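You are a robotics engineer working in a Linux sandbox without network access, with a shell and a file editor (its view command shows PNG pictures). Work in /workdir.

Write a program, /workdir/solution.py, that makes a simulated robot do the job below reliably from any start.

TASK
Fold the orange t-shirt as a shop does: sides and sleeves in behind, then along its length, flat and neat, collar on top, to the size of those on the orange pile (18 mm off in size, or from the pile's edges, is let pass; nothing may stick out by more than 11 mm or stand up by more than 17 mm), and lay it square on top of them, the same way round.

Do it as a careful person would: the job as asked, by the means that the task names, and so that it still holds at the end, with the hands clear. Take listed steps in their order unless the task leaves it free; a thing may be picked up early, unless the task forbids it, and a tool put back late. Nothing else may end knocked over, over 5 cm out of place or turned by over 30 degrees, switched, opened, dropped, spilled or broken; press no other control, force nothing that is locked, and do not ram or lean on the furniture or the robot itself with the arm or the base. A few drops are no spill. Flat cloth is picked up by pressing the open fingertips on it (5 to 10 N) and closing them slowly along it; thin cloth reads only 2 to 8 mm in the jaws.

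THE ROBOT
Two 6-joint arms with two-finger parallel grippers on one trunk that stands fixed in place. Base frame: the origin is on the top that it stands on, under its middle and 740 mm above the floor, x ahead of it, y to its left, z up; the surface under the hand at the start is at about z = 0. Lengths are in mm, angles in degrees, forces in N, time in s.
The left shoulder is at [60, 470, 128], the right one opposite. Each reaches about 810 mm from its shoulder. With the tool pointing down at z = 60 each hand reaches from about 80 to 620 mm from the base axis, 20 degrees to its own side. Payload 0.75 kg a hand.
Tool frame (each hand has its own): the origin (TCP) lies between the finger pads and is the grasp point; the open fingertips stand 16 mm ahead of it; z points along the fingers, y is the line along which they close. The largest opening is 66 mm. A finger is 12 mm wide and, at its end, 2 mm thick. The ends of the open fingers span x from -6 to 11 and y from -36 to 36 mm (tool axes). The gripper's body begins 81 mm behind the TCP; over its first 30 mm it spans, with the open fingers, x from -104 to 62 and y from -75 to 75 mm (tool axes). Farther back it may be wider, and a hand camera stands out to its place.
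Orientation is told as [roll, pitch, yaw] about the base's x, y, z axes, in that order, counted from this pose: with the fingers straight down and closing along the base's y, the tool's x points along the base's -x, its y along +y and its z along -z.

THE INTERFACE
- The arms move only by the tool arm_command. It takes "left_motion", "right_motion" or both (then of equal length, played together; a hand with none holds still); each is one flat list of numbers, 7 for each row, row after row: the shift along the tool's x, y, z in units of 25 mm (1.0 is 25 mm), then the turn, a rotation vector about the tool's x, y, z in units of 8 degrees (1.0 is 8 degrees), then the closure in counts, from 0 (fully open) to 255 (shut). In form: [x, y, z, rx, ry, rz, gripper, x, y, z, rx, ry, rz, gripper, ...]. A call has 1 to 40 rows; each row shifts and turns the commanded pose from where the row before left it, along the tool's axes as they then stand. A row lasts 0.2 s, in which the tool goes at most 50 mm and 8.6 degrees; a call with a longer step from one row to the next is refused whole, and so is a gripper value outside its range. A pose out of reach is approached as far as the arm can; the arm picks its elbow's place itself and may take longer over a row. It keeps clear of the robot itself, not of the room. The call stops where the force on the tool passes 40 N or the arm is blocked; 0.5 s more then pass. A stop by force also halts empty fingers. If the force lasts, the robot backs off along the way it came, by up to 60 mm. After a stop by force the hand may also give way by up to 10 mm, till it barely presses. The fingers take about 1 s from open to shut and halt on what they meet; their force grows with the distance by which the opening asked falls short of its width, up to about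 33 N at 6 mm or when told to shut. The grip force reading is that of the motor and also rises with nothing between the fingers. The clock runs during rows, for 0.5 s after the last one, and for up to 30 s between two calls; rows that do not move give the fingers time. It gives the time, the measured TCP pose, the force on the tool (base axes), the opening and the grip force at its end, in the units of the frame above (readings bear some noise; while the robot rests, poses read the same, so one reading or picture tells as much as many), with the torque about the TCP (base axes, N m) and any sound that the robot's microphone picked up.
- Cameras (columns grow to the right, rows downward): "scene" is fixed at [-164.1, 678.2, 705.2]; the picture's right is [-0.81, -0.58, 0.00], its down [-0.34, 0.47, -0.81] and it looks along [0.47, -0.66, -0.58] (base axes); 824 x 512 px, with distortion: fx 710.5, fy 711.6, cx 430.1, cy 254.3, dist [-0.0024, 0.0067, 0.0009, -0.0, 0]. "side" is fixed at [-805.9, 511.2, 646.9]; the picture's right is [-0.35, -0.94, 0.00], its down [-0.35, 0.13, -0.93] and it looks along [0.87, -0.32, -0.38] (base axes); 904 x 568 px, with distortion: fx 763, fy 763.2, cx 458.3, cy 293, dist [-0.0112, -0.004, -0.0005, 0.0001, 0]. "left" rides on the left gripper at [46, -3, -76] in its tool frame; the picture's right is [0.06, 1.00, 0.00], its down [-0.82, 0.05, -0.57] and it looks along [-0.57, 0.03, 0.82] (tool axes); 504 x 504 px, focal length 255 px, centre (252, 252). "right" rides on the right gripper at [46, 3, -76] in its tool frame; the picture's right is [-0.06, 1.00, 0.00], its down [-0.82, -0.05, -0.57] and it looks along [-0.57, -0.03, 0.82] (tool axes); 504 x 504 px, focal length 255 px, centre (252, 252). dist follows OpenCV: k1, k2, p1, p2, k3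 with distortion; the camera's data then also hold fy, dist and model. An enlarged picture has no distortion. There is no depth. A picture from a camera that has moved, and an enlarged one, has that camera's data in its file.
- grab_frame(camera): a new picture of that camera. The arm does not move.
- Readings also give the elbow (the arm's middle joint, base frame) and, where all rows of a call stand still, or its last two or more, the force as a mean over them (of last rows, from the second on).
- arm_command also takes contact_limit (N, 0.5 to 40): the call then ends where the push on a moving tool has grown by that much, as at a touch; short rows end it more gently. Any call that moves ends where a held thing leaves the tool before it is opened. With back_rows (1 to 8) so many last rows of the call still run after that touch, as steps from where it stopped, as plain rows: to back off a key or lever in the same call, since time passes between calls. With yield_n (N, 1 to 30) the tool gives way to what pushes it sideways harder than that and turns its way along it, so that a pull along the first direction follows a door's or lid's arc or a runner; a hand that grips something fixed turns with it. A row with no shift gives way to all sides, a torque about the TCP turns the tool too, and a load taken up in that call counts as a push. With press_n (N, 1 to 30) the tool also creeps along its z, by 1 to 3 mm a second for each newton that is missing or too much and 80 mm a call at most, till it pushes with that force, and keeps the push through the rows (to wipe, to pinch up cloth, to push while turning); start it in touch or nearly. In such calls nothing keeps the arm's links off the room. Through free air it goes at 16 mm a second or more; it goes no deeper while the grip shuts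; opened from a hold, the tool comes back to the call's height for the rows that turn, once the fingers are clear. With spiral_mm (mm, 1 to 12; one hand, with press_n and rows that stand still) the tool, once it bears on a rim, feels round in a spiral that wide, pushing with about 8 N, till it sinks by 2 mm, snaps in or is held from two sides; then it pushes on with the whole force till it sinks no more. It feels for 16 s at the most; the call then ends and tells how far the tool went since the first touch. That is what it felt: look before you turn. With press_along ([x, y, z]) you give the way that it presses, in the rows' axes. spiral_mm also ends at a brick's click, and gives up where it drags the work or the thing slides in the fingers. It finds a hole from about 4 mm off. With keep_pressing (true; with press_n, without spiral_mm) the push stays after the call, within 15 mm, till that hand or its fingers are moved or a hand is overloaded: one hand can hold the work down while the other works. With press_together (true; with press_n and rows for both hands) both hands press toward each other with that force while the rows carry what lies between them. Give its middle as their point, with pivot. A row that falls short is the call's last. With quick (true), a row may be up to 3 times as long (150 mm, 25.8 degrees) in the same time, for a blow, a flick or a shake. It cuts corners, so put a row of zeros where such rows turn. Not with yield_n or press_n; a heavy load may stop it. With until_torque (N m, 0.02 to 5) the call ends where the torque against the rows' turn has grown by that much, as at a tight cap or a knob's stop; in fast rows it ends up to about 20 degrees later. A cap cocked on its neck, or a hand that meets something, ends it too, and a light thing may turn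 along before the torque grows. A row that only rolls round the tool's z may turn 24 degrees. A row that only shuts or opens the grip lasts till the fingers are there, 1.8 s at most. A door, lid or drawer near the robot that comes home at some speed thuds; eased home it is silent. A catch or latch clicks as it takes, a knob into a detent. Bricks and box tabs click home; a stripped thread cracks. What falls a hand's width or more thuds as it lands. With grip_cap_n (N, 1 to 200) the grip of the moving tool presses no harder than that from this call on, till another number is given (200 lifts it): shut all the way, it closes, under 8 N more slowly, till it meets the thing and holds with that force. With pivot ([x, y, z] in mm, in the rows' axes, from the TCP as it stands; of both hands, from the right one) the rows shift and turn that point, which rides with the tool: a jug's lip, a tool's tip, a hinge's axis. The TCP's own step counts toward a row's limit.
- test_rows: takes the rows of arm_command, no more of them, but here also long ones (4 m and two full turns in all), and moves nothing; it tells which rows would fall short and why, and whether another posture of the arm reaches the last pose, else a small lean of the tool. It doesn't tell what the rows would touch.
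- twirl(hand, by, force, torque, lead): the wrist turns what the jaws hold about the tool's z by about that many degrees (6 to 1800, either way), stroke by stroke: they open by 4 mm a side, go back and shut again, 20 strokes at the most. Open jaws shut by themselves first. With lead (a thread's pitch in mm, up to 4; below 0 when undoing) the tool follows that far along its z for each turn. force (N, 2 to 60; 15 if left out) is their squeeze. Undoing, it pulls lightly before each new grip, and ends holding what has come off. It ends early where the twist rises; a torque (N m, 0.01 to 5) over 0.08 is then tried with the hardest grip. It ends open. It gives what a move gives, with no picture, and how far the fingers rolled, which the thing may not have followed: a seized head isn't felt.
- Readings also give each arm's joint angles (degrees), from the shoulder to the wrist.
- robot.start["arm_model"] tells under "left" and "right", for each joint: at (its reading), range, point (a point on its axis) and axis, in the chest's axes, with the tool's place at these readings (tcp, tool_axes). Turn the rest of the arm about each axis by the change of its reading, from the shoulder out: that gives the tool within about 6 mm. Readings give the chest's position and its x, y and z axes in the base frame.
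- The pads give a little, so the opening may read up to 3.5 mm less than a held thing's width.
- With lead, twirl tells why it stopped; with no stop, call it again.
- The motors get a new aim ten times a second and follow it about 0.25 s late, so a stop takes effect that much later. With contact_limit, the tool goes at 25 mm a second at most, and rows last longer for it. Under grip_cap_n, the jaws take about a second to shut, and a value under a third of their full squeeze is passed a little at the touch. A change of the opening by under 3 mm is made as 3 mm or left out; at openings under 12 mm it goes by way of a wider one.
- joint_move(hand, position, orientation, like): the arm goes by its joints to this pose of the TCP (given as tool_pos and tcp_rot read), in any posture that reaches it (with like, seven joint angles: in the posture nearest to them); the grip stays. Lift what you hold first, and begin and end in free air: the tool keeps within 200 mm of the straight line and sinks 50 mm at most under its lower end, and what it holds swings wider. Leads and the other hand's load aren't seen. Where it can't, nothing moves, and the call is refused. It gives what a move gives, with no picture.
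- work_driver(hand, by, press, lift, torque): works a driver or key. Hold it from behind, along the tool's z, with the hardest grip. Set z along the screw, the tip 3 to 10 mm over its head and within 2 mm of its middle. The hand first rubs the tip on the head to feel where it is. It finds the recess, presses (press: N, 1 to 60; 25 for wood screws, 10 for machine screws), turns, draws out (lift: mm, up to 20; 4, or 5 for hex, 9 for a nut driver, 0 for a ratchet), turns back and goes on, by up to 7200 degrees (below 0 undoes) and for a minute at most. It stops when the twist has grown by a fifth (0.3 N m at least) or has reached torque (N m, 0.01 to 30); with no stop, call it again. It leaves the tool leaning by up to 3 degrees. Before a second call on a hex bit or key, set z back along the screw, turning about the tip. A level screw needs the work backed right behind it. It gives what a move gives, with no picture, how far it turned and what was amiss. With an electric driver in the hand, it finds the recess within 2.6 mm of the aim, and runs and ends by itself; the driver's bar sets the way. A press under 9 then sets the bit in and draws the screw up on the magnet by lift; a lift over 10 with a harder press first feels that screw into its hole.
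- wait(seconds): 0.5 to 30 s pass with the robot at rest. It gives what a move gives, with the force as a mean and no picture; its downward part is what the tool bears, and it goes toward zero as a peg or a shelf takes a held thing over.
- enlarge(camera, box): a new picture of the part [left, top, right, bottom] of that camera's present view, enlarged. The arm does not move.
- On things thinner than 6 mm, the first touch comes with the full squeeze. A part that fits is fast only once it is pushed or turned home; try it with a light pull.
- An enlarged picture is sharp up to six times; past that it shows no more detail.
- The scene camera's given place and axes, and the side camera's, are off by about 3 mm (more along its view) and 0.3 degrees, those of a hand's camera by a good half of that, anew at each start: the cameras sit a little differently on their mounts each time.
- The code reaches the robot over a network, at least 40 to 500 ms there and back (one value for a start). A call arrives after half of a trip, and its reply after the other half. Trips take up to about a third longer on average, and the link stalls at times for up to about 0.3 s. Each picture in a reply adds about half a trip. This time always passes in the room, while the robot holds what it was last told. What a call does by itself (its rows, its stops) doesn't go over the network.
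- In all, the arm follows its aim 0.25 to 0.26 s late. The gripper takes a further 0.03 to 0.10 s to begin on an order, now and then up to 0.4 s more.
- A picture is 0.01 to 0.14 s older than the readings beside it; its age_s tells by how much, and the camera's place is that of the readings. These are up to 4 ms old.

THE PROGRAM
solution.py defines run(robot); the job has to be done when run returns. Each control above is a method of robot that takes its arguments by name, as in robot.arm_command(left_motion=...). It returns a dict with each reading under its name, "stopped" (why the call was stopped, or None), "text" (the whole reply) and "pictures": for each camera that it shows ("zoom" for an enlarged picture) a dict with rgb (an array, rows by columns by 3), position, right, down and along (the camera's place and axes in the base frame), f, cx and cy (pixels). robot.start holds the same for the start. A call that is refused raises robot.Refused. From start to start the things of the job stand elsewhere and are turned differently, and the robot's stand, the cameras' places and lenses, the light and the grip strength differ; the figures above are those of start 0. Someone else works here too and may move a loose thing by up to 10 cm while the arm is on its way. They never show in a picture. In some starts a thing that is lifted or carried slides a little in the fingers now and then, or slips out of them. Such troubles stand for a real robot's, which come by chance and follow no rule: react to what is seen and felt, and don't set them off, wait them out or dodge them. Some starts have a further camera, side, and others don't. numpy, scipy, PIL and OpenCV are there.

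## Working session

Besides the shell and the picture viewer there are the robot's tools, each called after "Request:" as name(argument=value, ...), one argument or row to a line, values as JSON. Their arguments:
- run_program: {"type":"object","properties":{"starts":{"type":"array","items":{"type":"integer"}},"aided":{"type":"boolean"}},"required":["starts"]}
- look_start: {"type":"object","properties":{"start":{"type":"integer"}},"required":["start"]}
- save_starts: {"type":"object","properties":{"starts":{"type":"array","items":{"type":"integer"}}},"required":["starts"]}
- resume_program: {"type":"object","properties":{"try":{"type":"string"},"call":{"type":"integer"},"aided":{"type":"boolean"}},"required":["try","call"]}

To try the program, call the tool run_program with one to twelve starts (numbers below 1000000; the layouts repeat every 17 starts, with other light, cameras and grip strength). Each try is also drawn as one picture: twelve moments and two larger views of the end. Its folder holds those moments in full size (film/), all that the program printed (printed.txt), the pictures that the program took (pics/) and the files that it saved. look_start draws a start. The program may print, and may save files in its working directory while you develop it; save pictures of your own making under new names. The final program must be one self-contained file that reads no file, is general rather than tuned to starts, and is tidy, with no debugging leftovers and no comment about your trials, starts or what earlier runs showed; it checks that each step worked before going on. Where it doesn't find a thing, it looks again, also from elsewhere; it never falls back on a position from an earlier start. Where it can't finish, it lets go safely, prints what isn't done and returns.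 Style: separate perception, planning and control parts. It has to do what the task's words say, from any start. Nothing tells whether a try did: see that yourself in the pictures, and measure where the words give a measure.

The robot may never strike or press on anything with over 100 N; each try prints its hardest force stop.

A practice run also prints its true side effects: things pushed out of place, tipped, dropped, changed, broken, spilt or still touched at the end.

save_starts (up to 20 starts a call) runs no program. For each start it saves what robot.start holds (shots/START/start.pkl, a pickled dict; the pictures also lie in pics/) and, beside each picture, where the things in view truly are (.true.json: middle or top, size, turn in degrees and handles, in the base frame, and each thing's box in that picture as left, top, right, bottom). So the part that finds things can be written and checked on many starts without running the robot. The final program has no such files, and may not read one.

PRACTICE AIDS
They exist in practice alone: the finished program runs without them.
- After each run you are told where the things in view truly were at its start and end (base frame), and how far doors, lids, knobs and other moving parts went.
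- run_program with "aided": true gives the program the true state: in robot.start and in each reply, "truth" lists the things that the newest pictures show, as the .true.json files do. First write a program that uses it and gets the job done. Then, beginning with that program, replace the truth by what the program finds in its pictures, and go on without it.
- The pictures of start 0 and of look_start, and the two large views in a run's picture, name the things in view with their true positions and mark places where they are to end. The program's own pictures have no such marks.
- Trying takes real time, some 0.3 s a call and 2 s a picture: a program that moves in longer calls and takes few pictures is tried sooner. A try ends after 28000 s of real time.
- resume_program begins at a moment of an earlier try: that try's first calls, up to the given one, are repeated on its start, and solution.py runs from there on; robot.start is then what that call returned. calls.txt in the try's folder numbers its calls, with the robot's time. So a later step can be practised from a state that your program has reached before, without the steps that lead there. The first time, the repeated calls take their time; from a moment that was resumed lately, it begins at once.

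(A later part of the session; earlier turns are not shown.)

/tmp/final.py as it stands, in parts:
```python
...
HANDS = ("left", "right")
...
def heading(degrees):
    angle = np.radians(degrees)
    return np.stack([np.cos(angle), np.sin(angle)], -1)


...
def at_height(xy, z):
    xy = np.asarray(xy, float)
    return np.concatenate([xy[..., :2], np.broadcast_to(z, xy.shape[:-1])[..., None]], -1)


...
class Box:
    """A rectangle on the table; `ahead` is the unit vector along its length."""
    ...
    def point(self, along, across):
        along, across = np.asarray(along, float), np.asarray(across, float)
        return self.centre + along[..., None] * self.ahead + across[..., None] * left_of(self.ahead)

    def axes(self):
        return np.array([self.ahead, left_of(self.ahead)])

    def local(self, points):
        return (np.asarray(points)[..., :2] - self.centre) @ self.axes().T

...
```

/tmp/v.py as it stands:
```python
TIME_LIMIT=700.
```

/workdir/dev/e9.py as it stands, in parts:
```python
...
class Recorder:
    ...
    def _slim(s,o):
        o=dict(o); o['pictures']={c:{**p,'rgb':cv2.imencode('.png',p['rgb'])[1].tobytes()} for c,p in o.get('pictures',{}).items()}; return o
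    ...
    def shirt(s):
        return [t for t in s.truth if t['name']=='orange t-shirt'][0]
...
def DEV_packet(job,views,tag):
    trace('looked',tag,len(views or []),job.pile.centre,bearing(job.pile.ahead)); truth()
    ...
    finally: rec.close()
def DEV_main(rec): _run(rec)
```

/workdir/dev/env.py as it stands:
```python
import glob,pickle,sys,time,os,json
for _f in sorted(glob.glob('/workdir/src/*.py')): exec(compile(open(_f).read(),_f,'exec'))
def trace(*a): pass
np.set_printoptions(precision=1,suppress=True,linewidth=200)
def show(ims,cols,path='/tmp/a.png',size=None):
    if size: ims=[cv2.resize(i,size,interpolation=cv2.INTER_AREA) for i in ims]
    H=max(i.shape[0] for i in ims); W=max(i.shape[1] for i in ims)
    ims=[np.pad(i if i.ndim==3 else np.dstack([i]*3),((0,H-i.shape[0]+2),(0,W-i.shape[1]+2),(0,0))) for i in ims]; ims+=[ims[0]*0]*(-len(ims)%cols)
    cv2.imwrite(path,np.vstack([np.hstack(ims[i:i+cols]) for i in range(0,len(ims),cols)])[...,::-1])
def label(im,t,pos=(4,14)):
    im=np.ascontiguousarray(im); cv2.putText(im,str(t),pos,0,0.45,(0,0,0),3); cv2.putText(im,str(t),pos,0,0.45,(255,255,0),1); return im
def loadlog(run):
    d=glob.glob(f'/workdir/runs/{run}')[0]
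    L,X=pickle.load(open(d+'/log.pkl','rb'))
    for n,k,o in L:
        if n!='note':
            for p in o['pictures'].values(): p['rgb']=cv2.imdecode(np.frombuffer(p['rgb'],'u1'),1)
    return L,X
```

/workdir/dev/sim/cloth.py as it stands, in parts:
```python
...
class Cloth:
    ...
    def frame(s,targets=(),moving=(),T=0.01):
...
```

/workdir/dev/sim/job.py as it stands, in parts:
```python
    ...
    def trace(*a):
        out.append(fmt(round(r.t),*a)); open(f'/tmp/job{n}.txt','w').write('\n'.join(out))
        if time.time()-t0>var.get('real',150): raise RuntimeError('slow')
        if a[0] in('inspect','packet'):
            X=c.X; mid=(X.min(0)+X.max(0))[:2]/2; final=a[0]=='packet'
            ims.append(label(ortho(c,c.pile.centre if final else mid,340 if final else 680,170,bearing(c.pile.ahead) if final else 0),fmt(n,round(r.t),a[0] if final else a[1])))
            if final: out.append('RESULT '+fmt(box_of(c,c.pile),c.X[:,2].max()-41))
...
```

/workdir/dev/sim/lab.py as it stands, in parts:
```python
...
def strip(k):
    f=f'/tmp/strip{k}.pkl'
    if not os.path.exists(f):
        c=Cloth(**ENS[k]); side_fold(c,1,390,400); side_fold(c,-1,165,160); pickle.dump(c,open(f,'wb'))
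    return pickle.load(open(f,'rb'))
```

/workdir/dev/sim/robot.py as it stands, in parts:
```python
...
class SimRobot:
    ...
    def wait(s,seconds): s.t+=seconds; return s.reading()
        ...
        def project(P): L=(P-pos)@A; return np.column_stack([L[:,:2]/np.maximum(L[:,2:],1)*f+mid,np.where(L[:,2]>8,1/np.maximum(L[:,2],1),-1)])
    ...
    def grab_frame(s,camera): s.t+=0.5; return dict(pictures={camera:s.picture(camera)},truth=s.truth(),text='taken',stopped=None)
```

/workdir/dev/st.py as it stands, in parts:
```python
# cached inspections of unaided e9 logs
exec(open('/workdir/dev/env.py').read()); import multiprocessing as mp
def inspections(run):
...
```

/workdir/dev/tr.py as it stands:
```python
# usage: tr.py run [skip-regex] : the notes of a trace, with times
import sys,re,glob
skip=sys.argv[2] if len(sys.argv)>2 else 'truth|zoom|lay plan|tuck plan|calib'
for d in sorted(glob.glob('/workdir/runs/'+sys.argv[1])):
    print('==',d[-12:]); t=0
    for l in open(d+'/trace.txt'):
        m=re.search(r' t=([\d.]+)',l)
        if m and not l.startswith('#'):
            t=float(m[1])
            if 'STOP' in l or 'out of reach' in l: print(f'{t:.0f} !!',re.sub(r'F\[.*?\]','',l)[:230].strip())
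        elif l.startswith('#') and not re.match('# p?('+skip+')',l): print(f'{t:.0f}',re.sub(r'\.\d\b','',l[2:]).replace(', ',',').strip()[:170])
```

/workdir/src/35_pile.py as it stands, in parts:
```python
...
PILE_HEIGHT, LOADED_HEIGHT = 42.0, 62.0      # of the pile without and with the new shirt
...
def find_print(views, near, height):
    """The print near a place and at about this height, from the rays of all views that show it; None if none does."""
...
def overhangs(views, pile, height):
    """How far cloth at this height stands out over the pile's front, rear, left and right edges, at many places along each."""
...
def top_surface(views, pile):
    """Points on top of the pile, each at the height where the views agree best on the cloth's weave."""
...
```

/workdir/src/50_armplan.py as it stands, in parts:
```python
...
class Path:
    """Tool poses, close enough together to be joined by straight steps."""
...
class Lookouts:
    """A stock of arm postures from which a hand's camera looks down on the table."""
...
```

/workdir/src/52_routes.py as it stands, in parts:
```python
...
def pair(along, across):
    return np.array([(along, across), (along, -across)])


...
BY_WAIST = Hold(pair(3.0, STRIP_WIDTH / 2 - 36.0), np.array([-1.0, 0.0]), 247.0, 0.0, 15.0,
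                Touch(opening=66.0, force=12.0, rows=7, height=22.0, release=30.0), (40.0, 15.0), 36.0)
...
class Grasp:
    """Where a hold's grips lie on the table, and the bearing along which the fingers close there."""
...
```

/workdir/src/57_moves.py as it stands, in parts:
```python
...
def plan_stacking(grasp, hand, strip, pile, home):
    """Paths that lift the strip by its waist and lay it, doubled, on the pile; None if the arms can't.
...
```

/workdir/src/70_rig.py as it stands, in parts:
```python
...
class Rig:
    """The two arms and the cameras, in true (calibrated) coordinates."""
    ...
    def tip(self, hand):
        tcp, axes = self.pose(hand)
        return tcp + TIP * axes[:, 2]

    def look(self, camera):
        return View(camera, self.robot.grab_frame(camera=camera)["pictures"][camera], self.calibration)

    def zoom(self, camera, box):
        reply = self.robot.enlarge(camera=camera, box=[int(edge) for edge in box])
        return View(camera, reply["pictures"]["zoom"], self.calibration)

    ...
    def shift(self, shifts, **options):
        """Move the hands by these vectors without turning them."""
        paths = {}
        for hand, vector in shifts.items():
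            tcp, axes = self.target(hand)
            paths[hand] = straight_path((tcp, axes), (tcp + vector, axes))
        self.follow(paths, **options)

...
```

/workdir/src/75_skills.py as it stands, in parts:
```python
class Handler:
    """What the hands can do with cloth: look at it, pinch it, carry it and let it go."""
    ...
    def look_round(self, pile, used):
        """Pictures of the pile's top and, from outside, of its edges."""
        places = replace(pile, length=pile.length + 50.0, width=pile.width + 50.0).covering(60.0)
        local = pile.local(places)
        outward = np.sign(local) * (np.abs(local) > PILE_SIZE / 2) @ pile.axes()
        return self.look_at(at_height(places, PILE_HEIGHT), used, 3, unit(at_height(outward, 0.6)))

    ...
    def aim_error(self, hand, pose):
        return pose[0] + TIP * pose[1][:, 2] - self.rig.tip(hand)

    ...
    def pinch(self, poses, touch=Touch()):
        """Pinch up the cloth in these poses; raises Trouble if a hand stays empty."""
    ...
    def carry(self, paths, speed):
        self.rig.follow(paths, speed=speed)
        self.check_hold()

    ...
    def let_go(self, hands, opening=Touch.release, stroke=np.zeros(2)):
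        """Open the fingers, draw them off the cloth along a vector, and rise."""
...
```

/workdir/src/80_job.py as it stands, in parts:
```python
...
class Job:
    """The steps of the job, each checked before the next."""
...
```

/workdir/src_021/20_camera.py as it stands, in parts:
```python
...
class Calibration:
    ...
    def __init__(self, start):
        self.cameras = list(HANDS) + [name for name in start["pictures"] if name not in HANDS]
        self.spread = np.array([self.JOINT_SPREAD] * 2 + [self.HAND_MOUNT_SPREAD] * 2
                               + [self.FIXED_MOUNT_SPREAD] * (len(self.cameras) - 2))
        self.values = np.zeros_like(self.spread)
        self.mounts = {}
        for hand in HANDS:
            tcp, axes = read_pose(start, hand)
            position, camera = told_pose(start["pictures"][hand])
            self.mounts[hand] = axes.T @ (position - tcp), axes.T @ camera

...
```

```bash
cd /workdir; export OMP_NUM_THREADS=1; cat > /tmp/c.py <<'EOF'
import re,glob,numpy as np
np.set_printoptions(precision=0,suppress=True,linewidth=200)
def loc(P,c,a):
    a=np.radians(a); d=P[:,:2]-c; return np.c_[d@[np.cos(a),np.sin(a)],d@[-np.sin(a),np.cos(a)],P[:,2]]
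for f in sorted(glob.glob('/workdir/runs/0[12]?_*/trace.txt')):
    L=open(f).read().split('\n')
    for i,l in enumerate(L):
        if l.startswith('# stack [') :
            try:
                n=[float(x) for x in re.findall(r'-?[\d.]+',l)]
                b=[k for k in range(i) if L[k].startswith('# truth')][-1]; a=next(k for k in range(i,len(L)) if L[k].startswith('# truth'))
                T=lambda k:np.array(eval(re.search(r'\[\[.*\]\]',L[k])[0]))
                B=loc(T(b),n[6:8],n[8]); A=loc(T(a),n[9:11],n[11]); pin=next(k for k in range(i,len(L)) if L[k].startswith('# pinched'))
                g=re.findall(r'\] ([\d.]+) \[',L[pin])
                print(f[14:26],'turn %4.0f'%((n[11]-n[8]+180)%360-180),'hem before',B[0],B[1],'after',A[0],A[1],'tips',B[2,:2],B[3,:2],'->',A[2],A[3],g)
            except Exception as e: pass
EOF
python3 /tmp/c.py; for s in 103 104 105 107 109 115 116; do awk '/^# stack/{p=1} p' runs/026_start$s/trace.txt | grep -E "^# (lay plan|pinched|placed)" | head -4 | cut -c3-150 | tr '\n' ';'; echo; done;  grep -h "^# dragged\|^# pileat\|^# park\|^# fetch" runs/026_start1{04,05,07,09,10,13,15,16,18}/trace.txt | awk '/park|fetch/{printf "\n"} {printf "%s;", substr($0,3,32)}' | cut -c1-200
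```

```text
014_start13/ turn   80 hem before [-220.   41.    2.] [-223.  -27.    2.] after [95. 62. 44.] [  83. -105.   29.] tips [129.  40.] [140. 114.] -> [ 65. -57.  52.] [77. 52. 51.] ['3.9', '2.8']
014_start14/ turn   -3 hem before [-156.   65.    2.] [-171.  -60.    6.] after [ 74. 100.  43.] [ 97. -60.  43.] tips [194. -78.] [102.  13.] -> [120. -85.  25.] [106.  80.  45.] ['2.3', '2.3']
014_start5/t turn  -41 hem before [-234.   69.    2.] [-237.  -55.    2.] after [ 87. 115.  28.] [115. -71.  37.] tips [138. -24.] [118. -13.] -> [101. -74.  47.] [95. 62. 42.] ['3.2', '2.0']
019_start11/ turn  -59 hem before [-236.   58.    2.] [-223.  -27.    2.] after [101.  93.  62.] [ 92. -56.  47.] tips [169. -42.] [138. -14.] -> [48. 16. 51.] [29. 13. 54.] ['7.0', '7.7']
019_start15/ turn  -29 hem before [-249.   49.    2.] [-236.  -61.    2.] after [105.  65.  48.] [112. -98.  48.] tips [140.  57.] [104.  13.] -> [51. 27. 56.] [-10.  11.  59.] ['6.5', '6.5']
019_start2/t turn  -34 hem before [-243.   59.    2.] [-237.  -38.    7.] after [-133. -383.    2.] [ -74. -460.    7.] tips [124.  57.] [137. -45.] -> [ 174. -181.    1.] [ 241. -259.   14.] ['8.1', '6.5']
019_start2/t turn  -33 hem before [-245.   59.    2.] [-239.  -38.    7.] after [ 94. 115.  48.] [118. -78.  43.] tips [121.  59.] [135. -43.] -> [21. 39. 47.] [35. 19. 52.] ['8.1', '6.5']
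019_start4/t turn   -0 hem before [-162.  113.   22.] [-225.  -98.    2.] after [95. 88. 57.] [  58. -107.   31.] tips [ 133. -101.] [145. -30.] -> [ 45. -52.  52.] [36.  5. 48.] ['7.0', '6.0']
019_start9/t turn  -30 hem before [-244.   63.    2.] [-246.  -60.   10.] after [116.  82.  48.] [ 120. -105.   30.] tips [133. -75.] [112.   6.] -> [ 38. -24.  47.] [26. -7. 67.] ['6.5', '6.2']
021_start24/ turn   30 hem before [-239.   55.    2.] [-224.  -17.    2.] after [102.  51.  49.] [ 87. -67.  49.] tips [140. -40.] [143. -29.] -> [ 47. -25.  58.] [54. 11. 70.] ['6.5', '4.1']
021_start27/ turn   13 hem before [-230.   42.   11.] [-233.  -47.    2.] after [104.  19.  59.] [ 82. -39.  58.] tips [123. -21.] [141.  11.] -> [31. 14. 57.] [ 50. -13.  69.] ['8.7', '6.9']
021_start34/ turn   50 hem before [-233.   20.   10.] [-235.  -49.    2.] after [96. 33. 49.] [ 89. -91.  48.] tips [125.  32.] [149.  92.] -> [29.  3. 56.] [37. 73. 53.] ['3.8', '8.7']
021_start40/ turn   35 hem before [-204.   38.    8.] [-223.  -59.    4.] after [61. 38. 67.] [  97. -100.   50.] tips [142.  -2.] [129. -39.] -> [52. 15. 58.] [14. -3. 51.] ['6.2', '6.0']
021_start46/ turn   20 hem before [-244.   41.    2.] [-219.  -60.    2.] after [110.  43.  54.] [  56. -159.   11.] tips [144.  -8.] [139. -58.] -> [39.  6. 48.] [ 22. -35.  47.] ['7.4', '6.5']
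021_start48/ turn   -1 hem before [-243.   39.    2.] [-225.  -32.    1.] after [79. 33. 64.] [ 68. -80.  53.] tips [153.  -8.] [99. 35.] -> [ 62. -22.  48.] [ 31. -29.  47.] ['6.8', '6.8']
pinched right [-2.8, -1.8, -4.6] 8.0 [8.8, 7.0] 10.4 left [5.4, 3.5, -4.1] 6.8 [-19.3, -11.6] 10.9;placed right [548.5, 12.5, 62.9] [-0.8, -2.3, 1.1] [15.0, 30.0] -5.0 left [609.2, 107.5, 58.6] [7.1, 6.9, 5.4] [12.3, -22.5] -5.0;
pinched left [0.1, 1.5, -2.5] 5.7 [-10.6, -10.7] 12.9 right [-3.8, -3.1, -5.6] 6.8 [10.6, 10.7] 13.7;placed left [186.3, -198.0, 61.4] [-2.2, 0.2, 2.6] [-22.0, -45.4] -2.4 right [236.9, -311.2, 60.3] [4.2, -0.3, 3.7] [-7.5, 15.0] -8.5;
pinched right [-1.9, -0.5, -3.7] 8.7 [-10.8, -3.3] 13.6 left [6.0, 4.7, -1.8] 6.8 [-20.5, -9.4] 10.6;placed right [547.7, 26.2, 63.8] [2.4, -2.5, 0.2] [37.1, 22.5] -0.6 left [592.5, 132.4, 60.0] [10.5, 9.1, 4.0] [4.8, -22.5] -5.1;
pinched right [1.1, -0.1, -1.7] 7.2 [-17.7, 13.9] 10.4 left [-2.0, -0.8, -2.1] 4.4 [8.8, -7.0] 11.8;placed right [361.3, 193.0, 64.0] [-1.0, -1.6, 0.0] [5.2, 45.0] -2.2 left [341.8, 310.2, 63.6] [-2.1, 2.2, 0.4] [0.0, -22.5] -5.0;
pinched right [-3.1, -2.1, -6.2] 8.6 [12.0, 9.1] 14.7 left [7.2, 5.1, -8.8] 6.9 [-20.7, -26.6] 11.5;placed right [507.8, 29.2, 64.1] [0.6, -3.2, -0.1] [15.0, 22.5] -4.6 left [565.3, 127.7, 61.3] [4.1, 7.3, 2.7] [-2.3, -22.1] -4.2;
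pinched left [0.1, 1.0, -1.9] 7.0 [-8.9, -6.9] 13.1 right [-2.9, -1.5, -5.4] 6.2 [14.9, 11.4] 11.4;placed left [101.8, -126.3, 59.7] [-2.8, 0.1, 4.3] [-42.3, -37.5] -1.0 right [86.2, -254.2, 60.0] [4.1, 3.1, 4.0] [-12.3, 15.0] -3.5;
pinched right [-2.6, -1.9, -4.6] 8.1 [-11.1, -2.0] 15.9 left [5.6, 5.0, -5.6] 6.5 [-20.3, -9.6] 13.0;placed right [394.9, -41.8, 61.6] [1.0, 0.3, 2.4] [15.0, 15.0] -5.3 left [496.2, -6.9, 57.3] [16.1, 5.0, 6.7] [-0.0, -27.7] -3.2;

park [460.0, -465.0];dragged [1.2, -10.5, 0.0] 7.6;dragged on [-3.8, 8.1, 4.5] 6.4;pileat [457.6, -475.1] 27.3 33.7;
fetch [285.0, -210.0];dragged [-5.4, 5.5, 0.0] 6.2;pileat [290.0, -214.3] 26.7 34.7;dragged [-2.4, -7.5, 0.0] 7.9;pileat [158.1, -213.8] 26.7 64.6;
park [400.0, 540.0];dragged [-8.3, 11.6, 0.0] 7.9;dragged on [8.2, -12.2, 7.5] 7.4;pileat [389.7, 555.7] 155.8 33.5;
fetch [495.0, 135.0];dragged [-9.5, -21.8, 0.0] 7.2;dragged on [-1.9, 8.9, 8.7] 6.8;pileat [494.5, 122.5] 155.8 33.5;dragged [8.7, 35.5, 0.0] 11.0;dragged on [-2.0, -13.3, 9.8] 10;pileat [513.5, 387.7
park [430.0, 480.0];dragged [1.2, 14.5, 0.0] 9.3;dragged on [-2.4, -14.4, 5.5] 6.;pileat [432.3, 492.6] -169.4 33.;
fetch [270.0, 255.0];dragged [-11.1, -14.1, 0.0] 6.7;dragged on [8.3, 12.1, 5.5] 6.1;pileat [262.1, 239.7] -170.3 33.;dragged [6.8, 14.5, 0.0] 8.1;dragged on [-6.2, -12.3, 5.8] 12;pileat [278.2, 285.9
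park [344.5, 418.9];pileat [345.0, 417.0] 152.9 37.2;
fetch [450.0, 120.0];dragged [-6.9, -5.7, 0.0] 5.2;pileat [459.3, 127.3] 150.7 34.7;dragged [-4.7, 16.8, 0.0] 10.7;dragged on [4.8, -14.9, 4.9] 11.;pileat [339.1, 441.6] 150.7 64.5;dragged [7.3, -18.6
park [490.0, 420.0];dragged [0.8, 8.5, 0.0] 7.1;pileat [488.2, 410.7] -171.5 33.;dragged [-8.2, 2.0, 0.0] 6.9;pileat [229.9, 267.3] -166.4 35.;
park [355.0, 495.0];dragged [-2.9, 11.4, 0.0] 8.6;dragged on [-0.9, -13.2, 3.4] 5.;pileat [352.3, 509.0] 163.6 37.6;dragged [-7.0, -7.0, 0.0] 7.1;dragged on [5.2, 7.3, 2.7] 6.1;pileat [299.9, 235.5] 1
park [505.0, -420.0];dragged [0.2, -8.6, 0.0] 6.0;pileat [502.8, -408.7] -3.9 37.9;
fetch [195.0, -195.0];dragged [-9.2, 0.1, 0.0] 9.1;dragged on [9.9, -4.5, 5.6] 6.8;pileat [184.4, -194.9] -4.0 34.1;
park [512.3, 422.1];pileat [516.1, 431.3] 112.0 34.0;
fetch [435.0, 75.0];dragged [-11.6, -10.4, 0.0] 5.0;dragged on [5.8, 9.6, 4.8] 9.5;pileat [425.8, 66.4] 108.8 36.7 ;dragged [9.5, 32.4, 0.0] 6.7;dragged on [-5.4, -12.8, 6.1] 8.;pileat [536.4, 450.9] 
park [400.0, 540.0];dragged [-10.4, 9.6, 0.0] 8.8;dragged on [9.6, -11.1, 5.5] 7.4;pileat [387.2, 551.3] 148.0 37.4;dragged [-1.8, -11.8, 0.0] 5.0;dragged on [-0.6, 10.4, 5.1] 5.6;pileat [496.5, 351.2
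```

```bash
cd /workdir; grep -H "^# first [TF]\|^# first l\|^# first r" runs/0{14,19,21,26}_*/trace.txt | sed -E 's/runs.//; s/.trace.txt:# first//; s/\[\[.*\]\]//' | cut -c1-70 | paste - - ; ls runs/026_start10[345]/film runs/026_start10[79]/film runs/026_start11[56]/film | tr '\n' ' '; for s in 103 104 105 107 109 115 116; do python3 dev/tr.py 026_start$s | grep -A4 -E "^[0-9]+ stack" | cut -c1-12 | tr '\n' ' '; echo; done
```

```text
014_start0 False right -1.0  [370.0, 32.0] -75.0	014_start12 False left 1.0  [258.0, -16.0] 120.0
014_start13 False right -1.0  [418.0, 32.0] -82.5	014_start14 False left 1.0  [210.0, 16.0] 112.5
014_start5 False right 1.0  [338.0, -144.0] -127.5	014_start6 False left 1.0  [242.0, -32.0] 120.0
019_start11 False right 1.0  [402.0, -112.0] -135.0	019_start15 False left 1.0  [290.0, 96.0] 52.5
019_start2 False left -1.0  [482.0, -112.0] 82.5	019_start3 False left 1.0  [226.0, 16.0] 120.0
019_start4 False left 1.0  [226.0, -48.0] 120.0	019_start9 False left 1.0  [290.0, 96.0] 52.5
021_start24 False left 1.0  [258.0, -96.0] 120.0	021_start27 True left -1.0  [349.9, -61.2] 154.7
021_start34 False right -1.0  [370.0, 16.0] -75.0	021_start37 False left 1.0  [210.0, 16.0] 105.0
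021_start40 False left 1.0  [242.0, -32.0] 120.0	021_start46 False left 1.0  [226.0, -48.0] 120.0
021_start46 False left 1.0  [226.0, -48.0] 120.0	021_start47 False right -1.0  [418.0, 32.0] -82.5
021_start48 False left 1.0  [210.0, 16.0] 112.5	026_start103 False left 1.0  [258.0, -16.0] 120.0
026_start104 False right 1.0  [386.0, 96.0] -45.0	026_start105 False left 1.0  [210.0, 16.0] 112.5
026_start107 False right 1.0  [338.0, -128.0] -127.5	026_start109 False left 1.0  [274.0, -128.0] 127.5
026_start110 False right 1.0  [418.0, -80.0] -135.0	026_start113 False left 1.0  [242.0, -48.0] 120.0
026_start113 False left 1.0  [242.0, -48.0] 120.0	026_start115 False right 1.0  [402.0, 80.0] -52.5
026_start116 False left 1.0  [194.0, 0.0] 112.5	
runs/026_start103/film: 00_0s.png 01_22s.png 02_50s.png 03_72s.png 04_102s.png 05_123s.png 06_160s.png 07_199s.png 08_255s.png 09_301s.png 10_371s.png 11_420s.png  runs/026_start104/film: 00_0s.png 01_19s.png 02_48s.png 03_74s.png 04_102s.png 05_120s.png 06_172s.png 07_205s.png 08_263s.png 09_314s.png 10_394s.png 11_452s.png  runs/026_start105/film: 00_0s.png 01_29s.png 02_61s.png 03_104s.png 04_137s.png 05_184s.png 06_231s.png 07_297s.png 08_370s.png 09_497s.png 10_620s.png 11_760s.png  runs/026_start107/film: 00_0s.png 01_21s.png 02_40s.png 03_62s.png 04_89s.png 05_113s.png 06_145s.png 07_184s.png 08_231s.png 09_275s.png 10_326s.png 11_364s.png  runs/026_start109/film: 00_0s.png 01_26s.png 02_53s.png 03_77s.png 04_110s.png 05_146s.png 06_180s.png 07_235s.png 08_302s.png 09_380s.png 10_446s.png 11_528s.png  runs/026_start115/film: 00_0s.png 01_22s.png 02_44s.png 03_71s.png 04_94s.png 05_126s.png 06_153s.png 07_197s.png 08_240s.png 09_306s.png 10_366s.png 11_459s.png  runs/026_start116/film: 00_0s.png 01_24s.png 02_55s.png 03_87s.png 04_115s.png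 05_155s.png 06_205s.png 07_266s.png 08_329s.png 09_413s.png 10_516s.png 11_630s.png 287 stack [[ 301 pinched  309 placed r 325 looked s 325 pat [-40 
364 stack [[ 374 pinched  382 placed l 394 looked s 394 pat [52, 
637 stack [[ 652 pinched  660 placed r 672 looked s 672 pat [-22 
275 stack [[ 285 pinched  294 placed r 307 looked s 307 pat [10, 
380 stack [[ 391 pinched  399 placed r 414 looked s 414 pat [-96 
420 stack [[ 430 pinched  438 placed l 455 looked s 455 over [-7 
522 stack [[ 534 pinched  542 placed r 559 looked s 559 over [-4 
```

```bash
cd /workdir; grep -n -B4 -A16 "^# stack" runs/026_start104/trace.txt | sed -E "s/real=[0-9]+ //" | cut -c1-210; grep "^# strip\|^# regular" runs/026_start104/trace.txt; sed -n 215,300p src/50_armplan.py; python3 - <<'EOF'
exec(open('/workdir/dev/env.py').read())
L,X=loadlog('026_start104'); print(list(L[0][2]['pictures']), repr(X['cal'].round(4).tolist())[:100])
EOF
sed -n 50,84p src/20_camera.py
```

```text
231-161 grab_frame {'camera': 'left'} real=1
232-162 grab_frame {'camera': 'right'} real=1
233-# pileat [290.0, -214.3] 26.7 34.7 4
234-# lay plan 40.0 22.8 71.4
235:# stack [[419.0, 144.9, 0.0], [332.2, 57.4, 0.0]] [373.5, 103.3] -44.8 [290.0, -214.3] 26.7
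236-163 arm_command rows=10 t=367.5 {'quick': True} l:[417.5, 154.9, 78.4] F[1.6, -0.3, 2.8] g65.9 r:[320.3, 60.0, 70.2] F[0.4, 1.9, 3.3] g65.9 ['stops so far: 1, the hardest at 40 N']
237-164 arm_command rows=3 t=368.9 {} l:[418.6, 154.8, 41.1] F[-0.3, 0.8, 1.6] g65.9 r:[318.7, 63.4, 36.1] F[1.1, 2.0, 3.5] g65.9 ['stops so far: 1, the hardest at 40 N']
238-165 arm_command rows=4 t=370.3 {} l:[418.0, 155.4, 17.0] F[3.1, -2.0, 16.1] g65.9 r:[320.8, 65.4, 20.4] F[0.4, 4.8, 16.9] g65.9 ['stops so far: 1, the hardest at 40 N']
239-166 arm_command rows=8 t=373.8 {} l:[418.6, 154.3, 16.8] F[4.6, -3.2, 15.2] g5.7 r:[330.7, 61.5, 20.2] F[3.6, 6.0, 16.9] g6.8 ['stops so far: 1, the hardest at 40 N']
240-# pinched left [0.1, 1.5, -2.5] 5.7 [-10.6, -10.7] 12.9 right [-3.8, -3.1, -5.6] 6.8 [10.6, 10.7] 13.7
241-167 arm_command rows=31 t=380.7 {} l:[189.3, -179.0, 64.6] F[-4.4, 12.8, 2.3] g5.1 r:[240.9, -306.7, 76.1] F[7.1, 3.0, 0.4] g6.2 ['stops so far: 1, the hardest at 40 N']
242-168 arm_command rows=2 t=381.8 {} l:[184.1, -181.6, 65.1] F[0.9, -0.3, 0.8] g5.1 r:[242.1, -312.6, 76.3] F[0.6, 2.3, -5.3] g6.2 ['stops so far: 1, the hardest at 40 N']
243-# placed left [186.3, -198.0, 61.4] [-2.2, 0.2, 2.6] [-22.0, -45.4] -2.4 right [236.9, -311.2, 60.3] [4.2, -0.3, 3.7] [-7.5, 15.0] -8.5
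244-169 arm_command rows=4 t=383.4 {} l:[176.3, -182.6, 63.7] F[5.0, -12.5, 2.1] g29.7 r:[240.9, -314.3, 76.8] F[-2.7, 0.1, -4.3] g30.0 ['stops so far: 1, the hardest at 40 N']
245-170 arm_command rows=6 t=385.3 {} l:[171.6, -180.7, 109.2] F[0.8, -5.0, -3.6] g30.0 r:[242.9, -313.9, 144.5] F[0.9, 0.4, -5.6] g30.0 ['stops so far: 1, the hardest at 40 N']
246-171 arm_command rows=9 t=387.8 {'quick': True} l:[215.9, 130.4, 496.2] F[2.0, -4.5, 4.6] g65.9 r:[285.5, -327.4, 450.9] F[0.1, -4.5, -7.1] g65.9 ['stops so far: 1, the hardest at 40 N']
247-172 grab_frame {'camera': 'left'} real=1
248-173 grab_frame {'camera': 'right'} real=1
249-174 arm_command rows=7 t=390.4 {'quick': True} l:[468.7, 221.9, 308.3] F[0.7, -0.5, 2.9] g65.9 r:[513.3, -390.3, 368.0] F[-8.6, -1.9, -6.5] g65.9 ['stops so far: 1, the hardest at 40 N']
250-175 grab_frame {'camera': 'left'} real=1
251-176 grab_frame {'camera': 'right'} real=1
# regular 477.0 197.0 3.4 [1.2, 2.0]
# strip [200.5, 190.9] [-1.3, -2.2]
# regular 484.0 195.2 2.0 [-2.0, -2.4]
        gap = arms_gap(spheres[0][:, None], spheres[1])
        cost = sets[0][0][:, None] + sets[1][0] + 0.02 * np.maximum(26.0 - gap, 0) ** 2 + IMPOSSIBLE * (gap < 7.0)
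        best = np.unravel_index(cost.argmin(), cost.shape)
        pairs.append((cost.min(), {hand: (tilts[k], spins[k]) for hand, (_, tilts, spins), k in zip(HANDS, sets, best)}))
    return sorted(pairs, key=lambda option: option[0])


def plan_carry(routes, postures, turns, pile):
    """Paths for one or both hands along their fingertip routes, and the cost of them.

    `postures` gives each hand's first tilt and spin; `turns` is how far the cloth has turned at each point.
    Hands that are close together point their fingers at each other, which keeps their bodies apart.
    """
    best = None, np.inf
    for order in itertools.permutations(routes):
        paths, total, partner = {}, 0.0, None
        for hand in order:
            (tilt, spin), found = postures[hand], (None, np.inf)
            across = (routes.get(OTHER[hand], routes[hand]) - routes[hand])[:, :2]
            inward = unit(across) * np.maximum(210.0 - norm(across), 0)[:, None] / 4.5
            for share in (1.0, 0.5, 0.0):
                twist = (1 - share) * np.abs(turns).max()
                if share == 1.0 or (twist > 0 and found[1] > AWKWARD):
                    path, effort = carry_path(hand, routes[hand], spin + share * turns, tilt, pile, inward, partner)
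                    found = min(found, (path, twist + effort), key=lambda option: option[1])
            partner = paths[hand] = found[0]
            total += found[1]
        if total < best[1]:
            best = paths, total
        if best[1] < AWKWARD / 2:
            break
    return best


def plan_pinch_and_carry(pinches, routes, turns, pile):
    """The same from two pinches that are still to be made."""
    best = None, np.inf
    for cost, postures in pinch_pairs(pinches, pile):
        if cost < min(best[1], AWKWARD) and best[1] > AWKWARD / 5:
            paths, effort = plan_carry(routes, postures, turns, pile)
            best = min(best, (paths, cost + effort), key=lambda option: option[1])
    return best


class Lookouts:
    """A stock of arm postures from which a hand's camera looks down on the table."""

    def __init__(self, calibration):
        self.stock = {}
        random = np.random.default_rng(0)
        for hand in HANDS:
            joints = random.uniform([-72, -28, 38, -60, 25, -160], [72, 55, 140, 60, 118, 160], (120000, 6))
            _, wrist, tcp, axes = arm_points(hand, joints)
            keep = ((tcp[:, 0] > 120) & (tcp[:, 0] < 520) & (tcp[:, 2] > 170) & (axes[:, 2, 2] < -0.4)
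                    & (SIDE[hand] * tcp[:, 1] > 120) & (SIDE[hand] * tcp[:, 1] < 460) & (SIDE[hand] * wrist[:, 1] > 120)
                    & (wrist_reach(joints) > 140))
            joints, tcp, axes = joints[keep][:7000], tcp[keep][:7000], axes[keep][:7000]
            keep = clearance(tcp, axes) > 40
            self.stock[hand] = (joints[keep],) + calibration.camera_on_tool(hand, tcp[keep], axes[keep])

    def quality(self, hand, points, facing):
        """How well each posture sees each point: 0 is not at all, 1 is from the direction in which it faces."""
        _, position, axes = self.stock[hand]
        sight = points - position[:, None]
        local = sight @ axes
        pixels = np.clip(local[..., :2] / np.maximum(local[..., 2:], 1.0) * 255.0 + 252.0, 0, 503).astype(int)
        window = cv2.erode(HAND_WINDOW, np.ones((13, 13), np.uint8))
        distance = norm(sight)
        return window[pixels[..., 1], pixels[..., 0]] * (0.5 - 0.5 * dot(sight, facing) / distance) * (1 - distance / 5000)

    def choose(self, hand, points, facing, seen, now, avoid):
        """The posture that adds most to what is `seen` of the points, and what is seen with it."""
        joints, quality = self.stock[hand][0], self.quality(hand, points, facing)
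        gain = np.maximum(quality, seen).mean(1) + 0.15 * quality.mean(1) - 1.5e-4 * np.abs(joints - now).max(1)
        for other in avoid:
            gain -= 0.3 * np.exp(-(norm((joints - other) * [1.5, 1.5, 1, 1.5, 1, 0.5]) / 50.0) ** 2)
        best = gain.argmax()
        return joints[best], np.maximum(quality[best], seen)

['scene', 'right', 'left', 'side'] [[0.6558, -0.1874, 0.56, -3.5169, -2.2273, 1.6742], [-0.4166, -0.4619, 0.6453, 0.1363, 0.1553, 2.895
class Calibration:
    """Corrections for the arms' joint readings and for each camera's mount."""
    JOINT_SPREAD = np.array([1.0, 0.6, 0.6, 2.5, 2.0, 2.5])
    HAND_MOUNT_SPREAD = np.array([1.5, 1.5, 1.5, 0.15, 0.15, 0.15])
    FIXED_MOUNT_SPREAD = np.array([3.0, 3.0, 3.0, 0.3, 0.3, 0.3])

    def __init__(self, start):
        self.cameras = list(HANDS) + [name for name in start["pictures"] if name not in HANDS]
        self.spread = np.array([self.JOINT_SPREAD] * 2 + [self.HAND_MOUNT_SPREAD] * 2
                               + [self.FIXED_MOUNT_SPREAD] * (len(self.cameras) - 2))
        self.values = np.zeros_like(self.spread)
        self.mounts = {}
        for hand in HANDS:
            tcp, axes = read_pose(start, hand)
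            position, camera = told_pose(start["pictures"][hand])
            self.mounts[hand] = axes.T @ (position - tcp), axes.T @ camera

    def joint_offsets(self, hand):
        return self.values[HANDS.index(hand)]

    def camera_on_tool(self, hand, tcp, axes):
        shift, mount = self.mounts[hand]
        return tcp + axes @ shift, axes @ mount

    def camera_pose(self, name, position, axes):
        """The true place and axes of a camera, from those that it tells."""
        if name in HANDS:
            shift, mount = self.mounts[name]
            tool = axes @ mount.T
            joints = inverse(name, position - tool @ shift, tool)
            position, axes = self.camera_on_tool(name, *forward(name, joints + self.joint_offsets(name)))
        error = self.values[2 + self.cameras.index(name)]
        return position + axes @ error[:3], axes @ from_rotvec(error[3:])
```

```bash
cd /workdir; python3 - <<'EOF'
exec(open('/workdir/dev/env.py').read())
L,X=loadlog('026_start104')
open('/workdir/dev/t104.py','w').write(f'''
CAL=np.array({X['cal'].round(4).tolist()})
'''+'''
def DEV_main(rec):
    pics={c:rec.grab_frame(camera=c)['pictures'][c] for c in('left','right','scene')}; pics['side']=pics['scene']
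    rec.start={**rec.wait(seconds=0.5),'pictures':pics}
    job=Job.__new__(Job); job.rig=rig=Rig(rec); job.hands=hands=Handler(rig); rig.calibration.values=CAL; rec.extra['cal']=CAL; hands.lookouts=Lookouts(rig.calibration)
    rec.log[0]=('start',{},rec._slim(rec.start))
    pile=job.pile=Box(np.array([290.,-214.3]),heading(26.7),*PILE_SIZE); strip=Box(np.array([373.5,103.3]),heading(-44.8),484.,195.2)
    def T(tag,frame=pile,zoom=()):
        rec.grab_frame(camera='scene'); t=rec.shirt(); P=np.array(t['own_corners']+[t['neck']])
        print(tag,' '.join(str(np.r_[frame.local(p[:2]),p[2]].round().astype(int).tolist()).replace(' ','') for p in P),t['top_z'])
        for name in zoom:
            v=rig.look(name); c=(rig.tip('left')+rig.tip('right'))/2; px=v.project(np.vstack([at_height(c[:2]+heading(np.arange(0,360,30.))*170,z) for z in(30.,c[2]+20)])); H,W=v.rgb.shape[:2]
            lo,hi=np.maximum(px.min(0),0),np.minimum(px.max(0),[W,H])
            if (hi-lo>40).all(): rig.zoom(name,[*lo,*hi])
    if V.get('before'): T('strip',strip)
    hold=replace(BY_WAIST,**V.get('hold',{})); grips=pair(3.0,195.2/2-V.get('inset',36.))+V.get('grip_shift',0.)
    grasp=Grasp(BY_WAIST,at_height(strip.point(*grips.T),0.),-44.8)
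    paths=plan_stacking(grasp,'left',strip,pile,pile)
    hands.pinch({h:(p.tcp[0],p.axes[0]) for h,p in paths.items()},hold.touch)
    cuts=[0]+V.get('cuts',[])+[len(paths['left'].tcp)-1]
    for n,(a,b) in enumerate(zip(cuts,cuts[1:])):
        hands.carry({h:Path(p.tcp[a:b+1],p.axes[a:b+1]) for h,p in paths.items()},V.get('speeds',{}).get(b,hold.speed))
        if b in V.get('looks',()): T(f'at {b}',strip if b<8 else pile,('scene','side') if b in V.get('zooms',()) else ())
        if b in V.get('pauses',{}): rig.reading=rec.wait(seconds=V['pauses'][b]); V.get('looks') and T('paused')
    rig.shift({h:hands.aim_error(h,(p.tcp[-1],p.axes[-1])) for h,p in paths.items()},speed=10.0,rest=1)
    hands.let_go(list(paths),hold.touch.release)
    views=hands.look_round(pile,{h:[] for h in HANDS}); DEV_packet(job,views,'stacked'); T('end')
    mark=find_print(views,pile.centre,LOADED_HEIGHT); S=top_surface(views,pile)
    print('over',overhangs(views,pile,47.).max(1).round(),'low',overhangs(views,pile,20.).max(1).round(),'print',pile.local(mark.centre).round(),'surf',np.percentile(S[:,2],[50,99,100]).round())
''')
EOF
echo "V=dict(before=1,cuts=[7,14,17,20],looks=(7,14,17,20,24),zooms=(7,14,17),pauses={14:1.5})" > /tmp/v.py; dev/build.sh dev/e9.py dev/t104.py /tmp/v.py; sed -n 1,197p src/35_pile.py | grep -n "^def \|^[A-Z_, ]* = \|^class "; grep -n "PILE_SIZE\b" src/10*.py src/35*.py | head -3; python3 - <<'EOF'
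exec(open('/workdir/dev/env.py').read())
pile=Box(np.array([290.,-214.3]),heading(26.7),*PILE_SIZE); strip=Box(np.array([373.5,103.3]),heading(-44.8),484.,195.2)
grasp=Grasp(BY_WAIST,at_height(strip.point(*pair(3.0,195.2/2-36).T),0.),-44.8); print(grasp.points)
p=plan_stacking(grasp,'left',strip,pile,pile); print(np.c_[np.arange(len(p['left'].tcp)),p['left'].tcp,p['right'].tcp].round())
EOF
```

```text
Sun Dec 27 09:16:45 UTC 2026
7:PACKET_LENGTH, PACKET_WIDTH = PILE_SIZE = np.array([244.0, 215.0])      # a folded shirt, as on the pile
8:PILE_HEIGHT, LOADED_HEIGHT = 42.0, 62.0      # of the pile without and with the new shirt
9:DISC_RADIUS = 47.0                           # the print: a pale disc with a dark eye ...
10:TEXT_BELOW_DISC, TEXT_SIZE = 80.0, (26.0, 150.0)   # ... and a line of text on the side away from the collar
13:def find_disc(rgb, grid):
32:def print_direction(rgb, grid, disc):
51:class Print(Box):
56:def sharpest(views, point, count=5):
65:def find_print(views, near, height):
91:def measure_pile(views, mark):
105:def edge_lines(view, mark):
123:def cloth_in_view(views):
137:def find_pile(views):
150:def overhangs(views, pile, height):
168:def top_surface(views, pile):
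189:def find_humps(surface, rise, most=3):
src/35_pile.py:7:PACKET_LENGTH, PACKET_WIDTH = PILE_SIZE = np.array([244.0, 215.0])      # a folded shirt, as on the pile
src/35_pile.py:99:    offsets = (reaches - PILE_SIZE[:, None] / 2) * [1, -1]
src/35_pile.py:144:            misfit = np.nan_to_num(np.abs([outline.length, outline.width] - PILE_SIZE), nan=12.0).sum() + abs(mark.height - PILE_HEIGHT)
[[419.  144.9   0. ]
 [332.2  57.5   0. ]]
[[   0.  422.  148.   15.  329.   55.   15.]
 [   1.  441.  129.   51.  349.   34.   51.]
 [   2.  462.  110.   86.  368.   13.   86.]
 [   3.  481.   92.  121.  387.   -7.  121.]
 [   4.  500.   73.  156.  407.  -27.  156.]
 [   5.  519.   55.  190.  427.  -47.  191.]
 [   6.  537.   37.  224.  447.  -67.  227.]
 [   7.  556.   18.  258.  467.  -87.  262.]
 [   8.  545.    9.  278.  463. -103.  283.]
 [   9.  529.    4.  314.  465. -123.  319.]
 [  10.  508.   -2.  328.  472. -143.  333.]
 [  11.  485.  -12.  328.  482. -158.  333.]
 [  12.  463.  -26.  328.  490. -169.  333.]
 [  13.  445.  -42.  328.  494. -177.  334.]
 [  14.  434.  -56.  328.  491. -187.  334.]
 [  15.  410.  -69.  303.  467. -200.  309.]
 [  16.  385.  -82.  278.  443. -213.  283.]
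 [  17.  360.  -95.  252.  419. -225.  258.]
 [  18.  335. -108.  227.  394. -238.  232.]
 [  19.  309. -121.  201.  368. -251.  207.]
 [  20.  284. -134.  176.  343. -264.  181.]
 [  21.  260. -147.  150.  317. -277.  156.]
 [  22.  236. -160.  125.  292. -290.  130.]
 [  23.  211. -174.  100.  266. -303.  105.]
 [  24.  186. -187.   74.  240. -316.   79.]]
```

Request:
resume_program(
  try="026_start104",
  call=162,
  aided=true,
)

```text
start 104: the program ran to its end; ended at 423 s after 46 calls; force stops 1, the hardest at 40 N; side effects: camp pile was pushed out of place; picture: runs/027_start104/film.png
truly, at the start (base frame, mm): orange t-shirt middle [209.0, 102.0, 30.0], its own corners (two of the hem, then the upper outer ends) [[133.0, 128.0, 2.0], [196.0, 74.0, 4.0], [191.0, 18.0, 1.0], [161.0, 195.0, 1.0]], the middle of its top edge [306.0, 70.0, 9.0], 18% lying open; folded orange t-shirt middle [143.0, -210.0, 31.0], turned -64.0 degrees; folded orange t-shirt middle [156.0, -212.0, 10.0], turned -67.0 degrees
truly, at the end (base frame, mm): orange t-shirt middle [286.0, -224.0, 54.0], its own corners (two of the hem, then the upper outer ends) [[356.0, -139.0, 54.0], [448.0, -264.0, 12.0], [358.0, -199.0, 49.0], [331.0, -200.0, 55.0]], the middle of its top edge [395.0, -184.0, 54.0], 28% lying open; folded orange t-shirt middle [287.0, -208.0, 31.0], turned -60.0 degrees; folded orange t-shirt middle [292.0, -206.0, 10.0], turned -63.0 degrees
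strip [-238,29,2] [-255,-49,2] [121,5,5] [128,-43,3] [228,-3,2] 26.0
at 7 [198,50,42] [191,-80,7] [206,6,92] [187,3,115] [232,11,58] 281.0
at 14 [144,37,115] [180,-80,81] [179,-10,161] [164,-6,187] [192,-17,121] 346.0
paused [152,40,113] [187,-82,81] [184,-10,160] [170,-5,186] [201,-16,120] 346.0
at 17 [106,26,47] [123,-98,2] [107,-17,73] [90,-8,91] [130,-29,29] 255.0
at 20 [104,32,51] [130,-116,7] [96,-18,47] [65,-4,55] [135,-27,10] 194.0
at 24 [100,34,52] [124,-115,9] [76,-19,52] [50,-7,55] [115,-25,49] 88.0
end [93,38,54] [119,-115,12] [68,-17,49] [43,-6,55] [107,-20,54] 79.0
over [-12.   1.  -1.  13.] low [-10.   0.   5.  27.] print [-16. -11.] surf [66. 78. 80.]
real 494
```

```bash
cd /workdir; ls runs/027_start104/pics | tr '\n' ' '; python3 - <<'EOF'
exec(open('/workdir/dev/env.py').read())
fs=sorted(glob.glob('/workdir/runs/027_start104/pics/*zoom*.png')); show([label(np.clip(cv2.imread(f)[...,::-1]*1.3,0,255).astype('u1'),f[-14:]) for f in fs],3,size=(510,510))
EOF
```

```text
196_right.json 196_right.png 197_left.json 197_left.png 198_right.json 198_right.png 199_scene.json 199_scene.png 201_scene.json 201_scene.png 207_scene.json 207_scene.png 208_scene.json 208_scene.png 209_zoom.json 209_zoom.png 210_side.json 210_side.png 211_zoom.json 211_zoom.png 213_scene.json 213_scene.png 214_scene.json 214_scene.png 215_zoom.json 215_zoom.png 216_side.json 216_side.png 217_zoom.json 217_zoom.png 219_scene.json 219_scene.png 221_scene.json 221_scene.png 222_scene.json 222_scene.png 223_zoom.json 223_zoom.png 224_side.json 224_side.png 225_zoom.json 225_zoom.png 227_scene.json 227_scene.png 229_scene.json 229_scene.png 234_left.json 234_left.png 235_right.json 235_right.png 237_left.json 237_left.png 238_right.json 238_right.png 241_left.json 241_left.png 242_right.json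 242_right.png 243_scene.json 243_scene.png 
```

View /tmp/a.png

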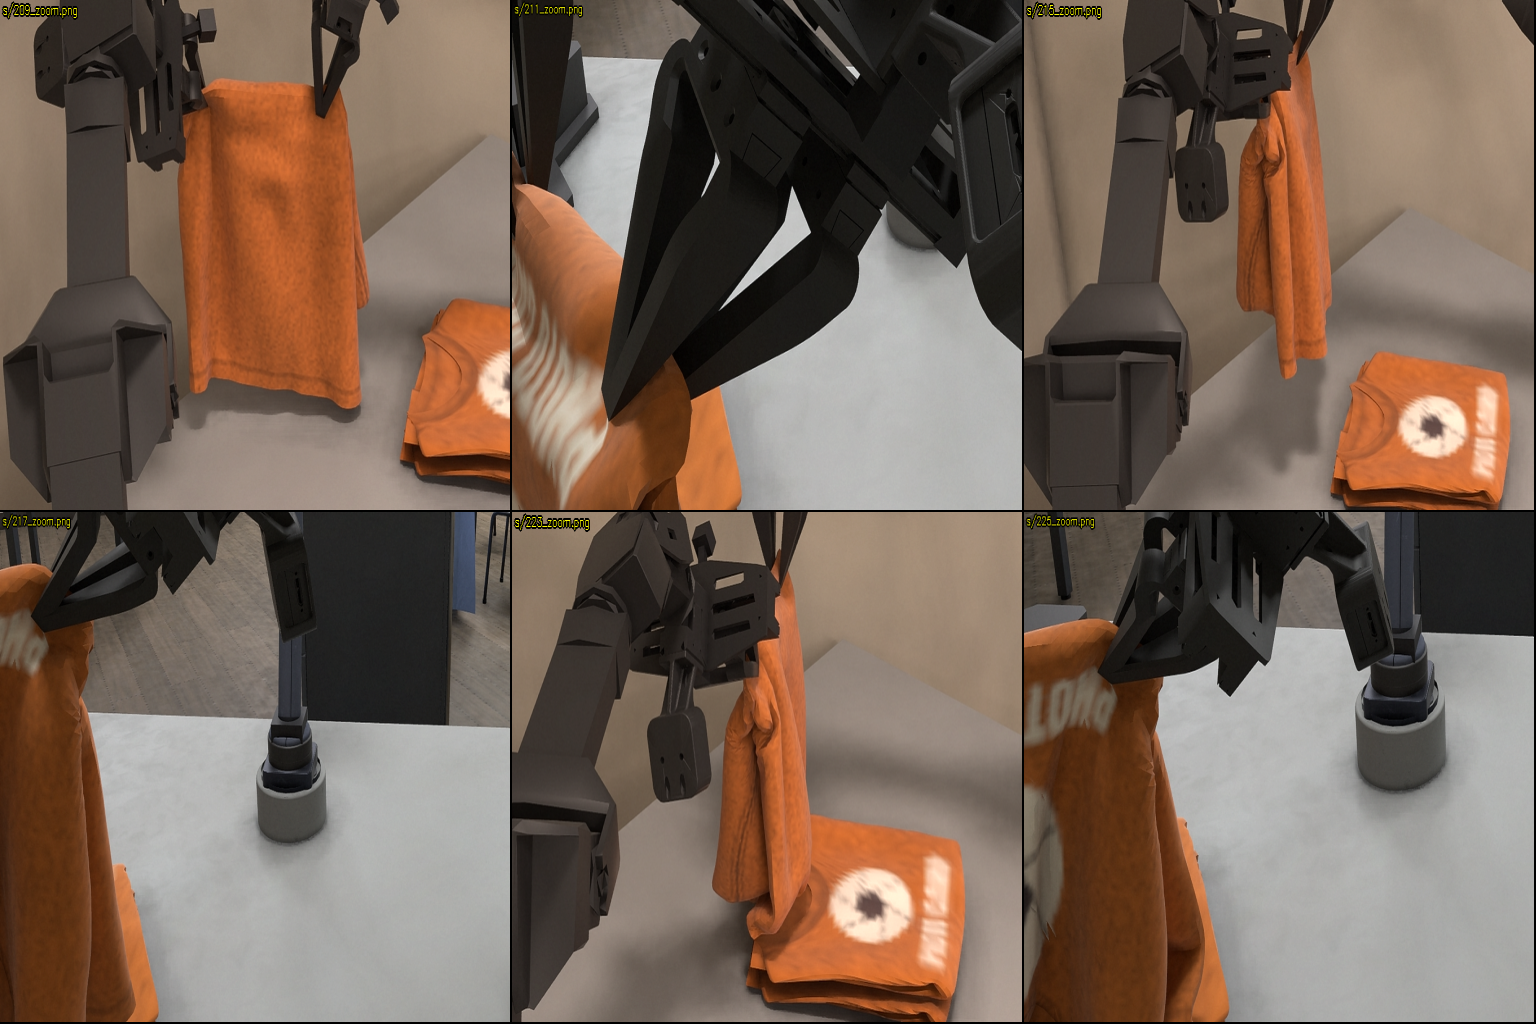

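```bash
cd /workdir; python3 - <<'EOF'
exec(open('/workdir/dev/env.py').read())
ims=[cv2.imread(f'/workdir/runs/027_start104/pics/{n}.png')[...,::-1] for n in('210_side','216_side','224_side','227_scene')]; print([i.shape for i in ims])
show([np.clip(i*1.3,0,255).astype('u1') for i in ims],2,size=(770,484))
EOF
```

```text
[(568, 904, 3), (568, 904, 3), (568, 904, 3), (512, 824, 3)]
```

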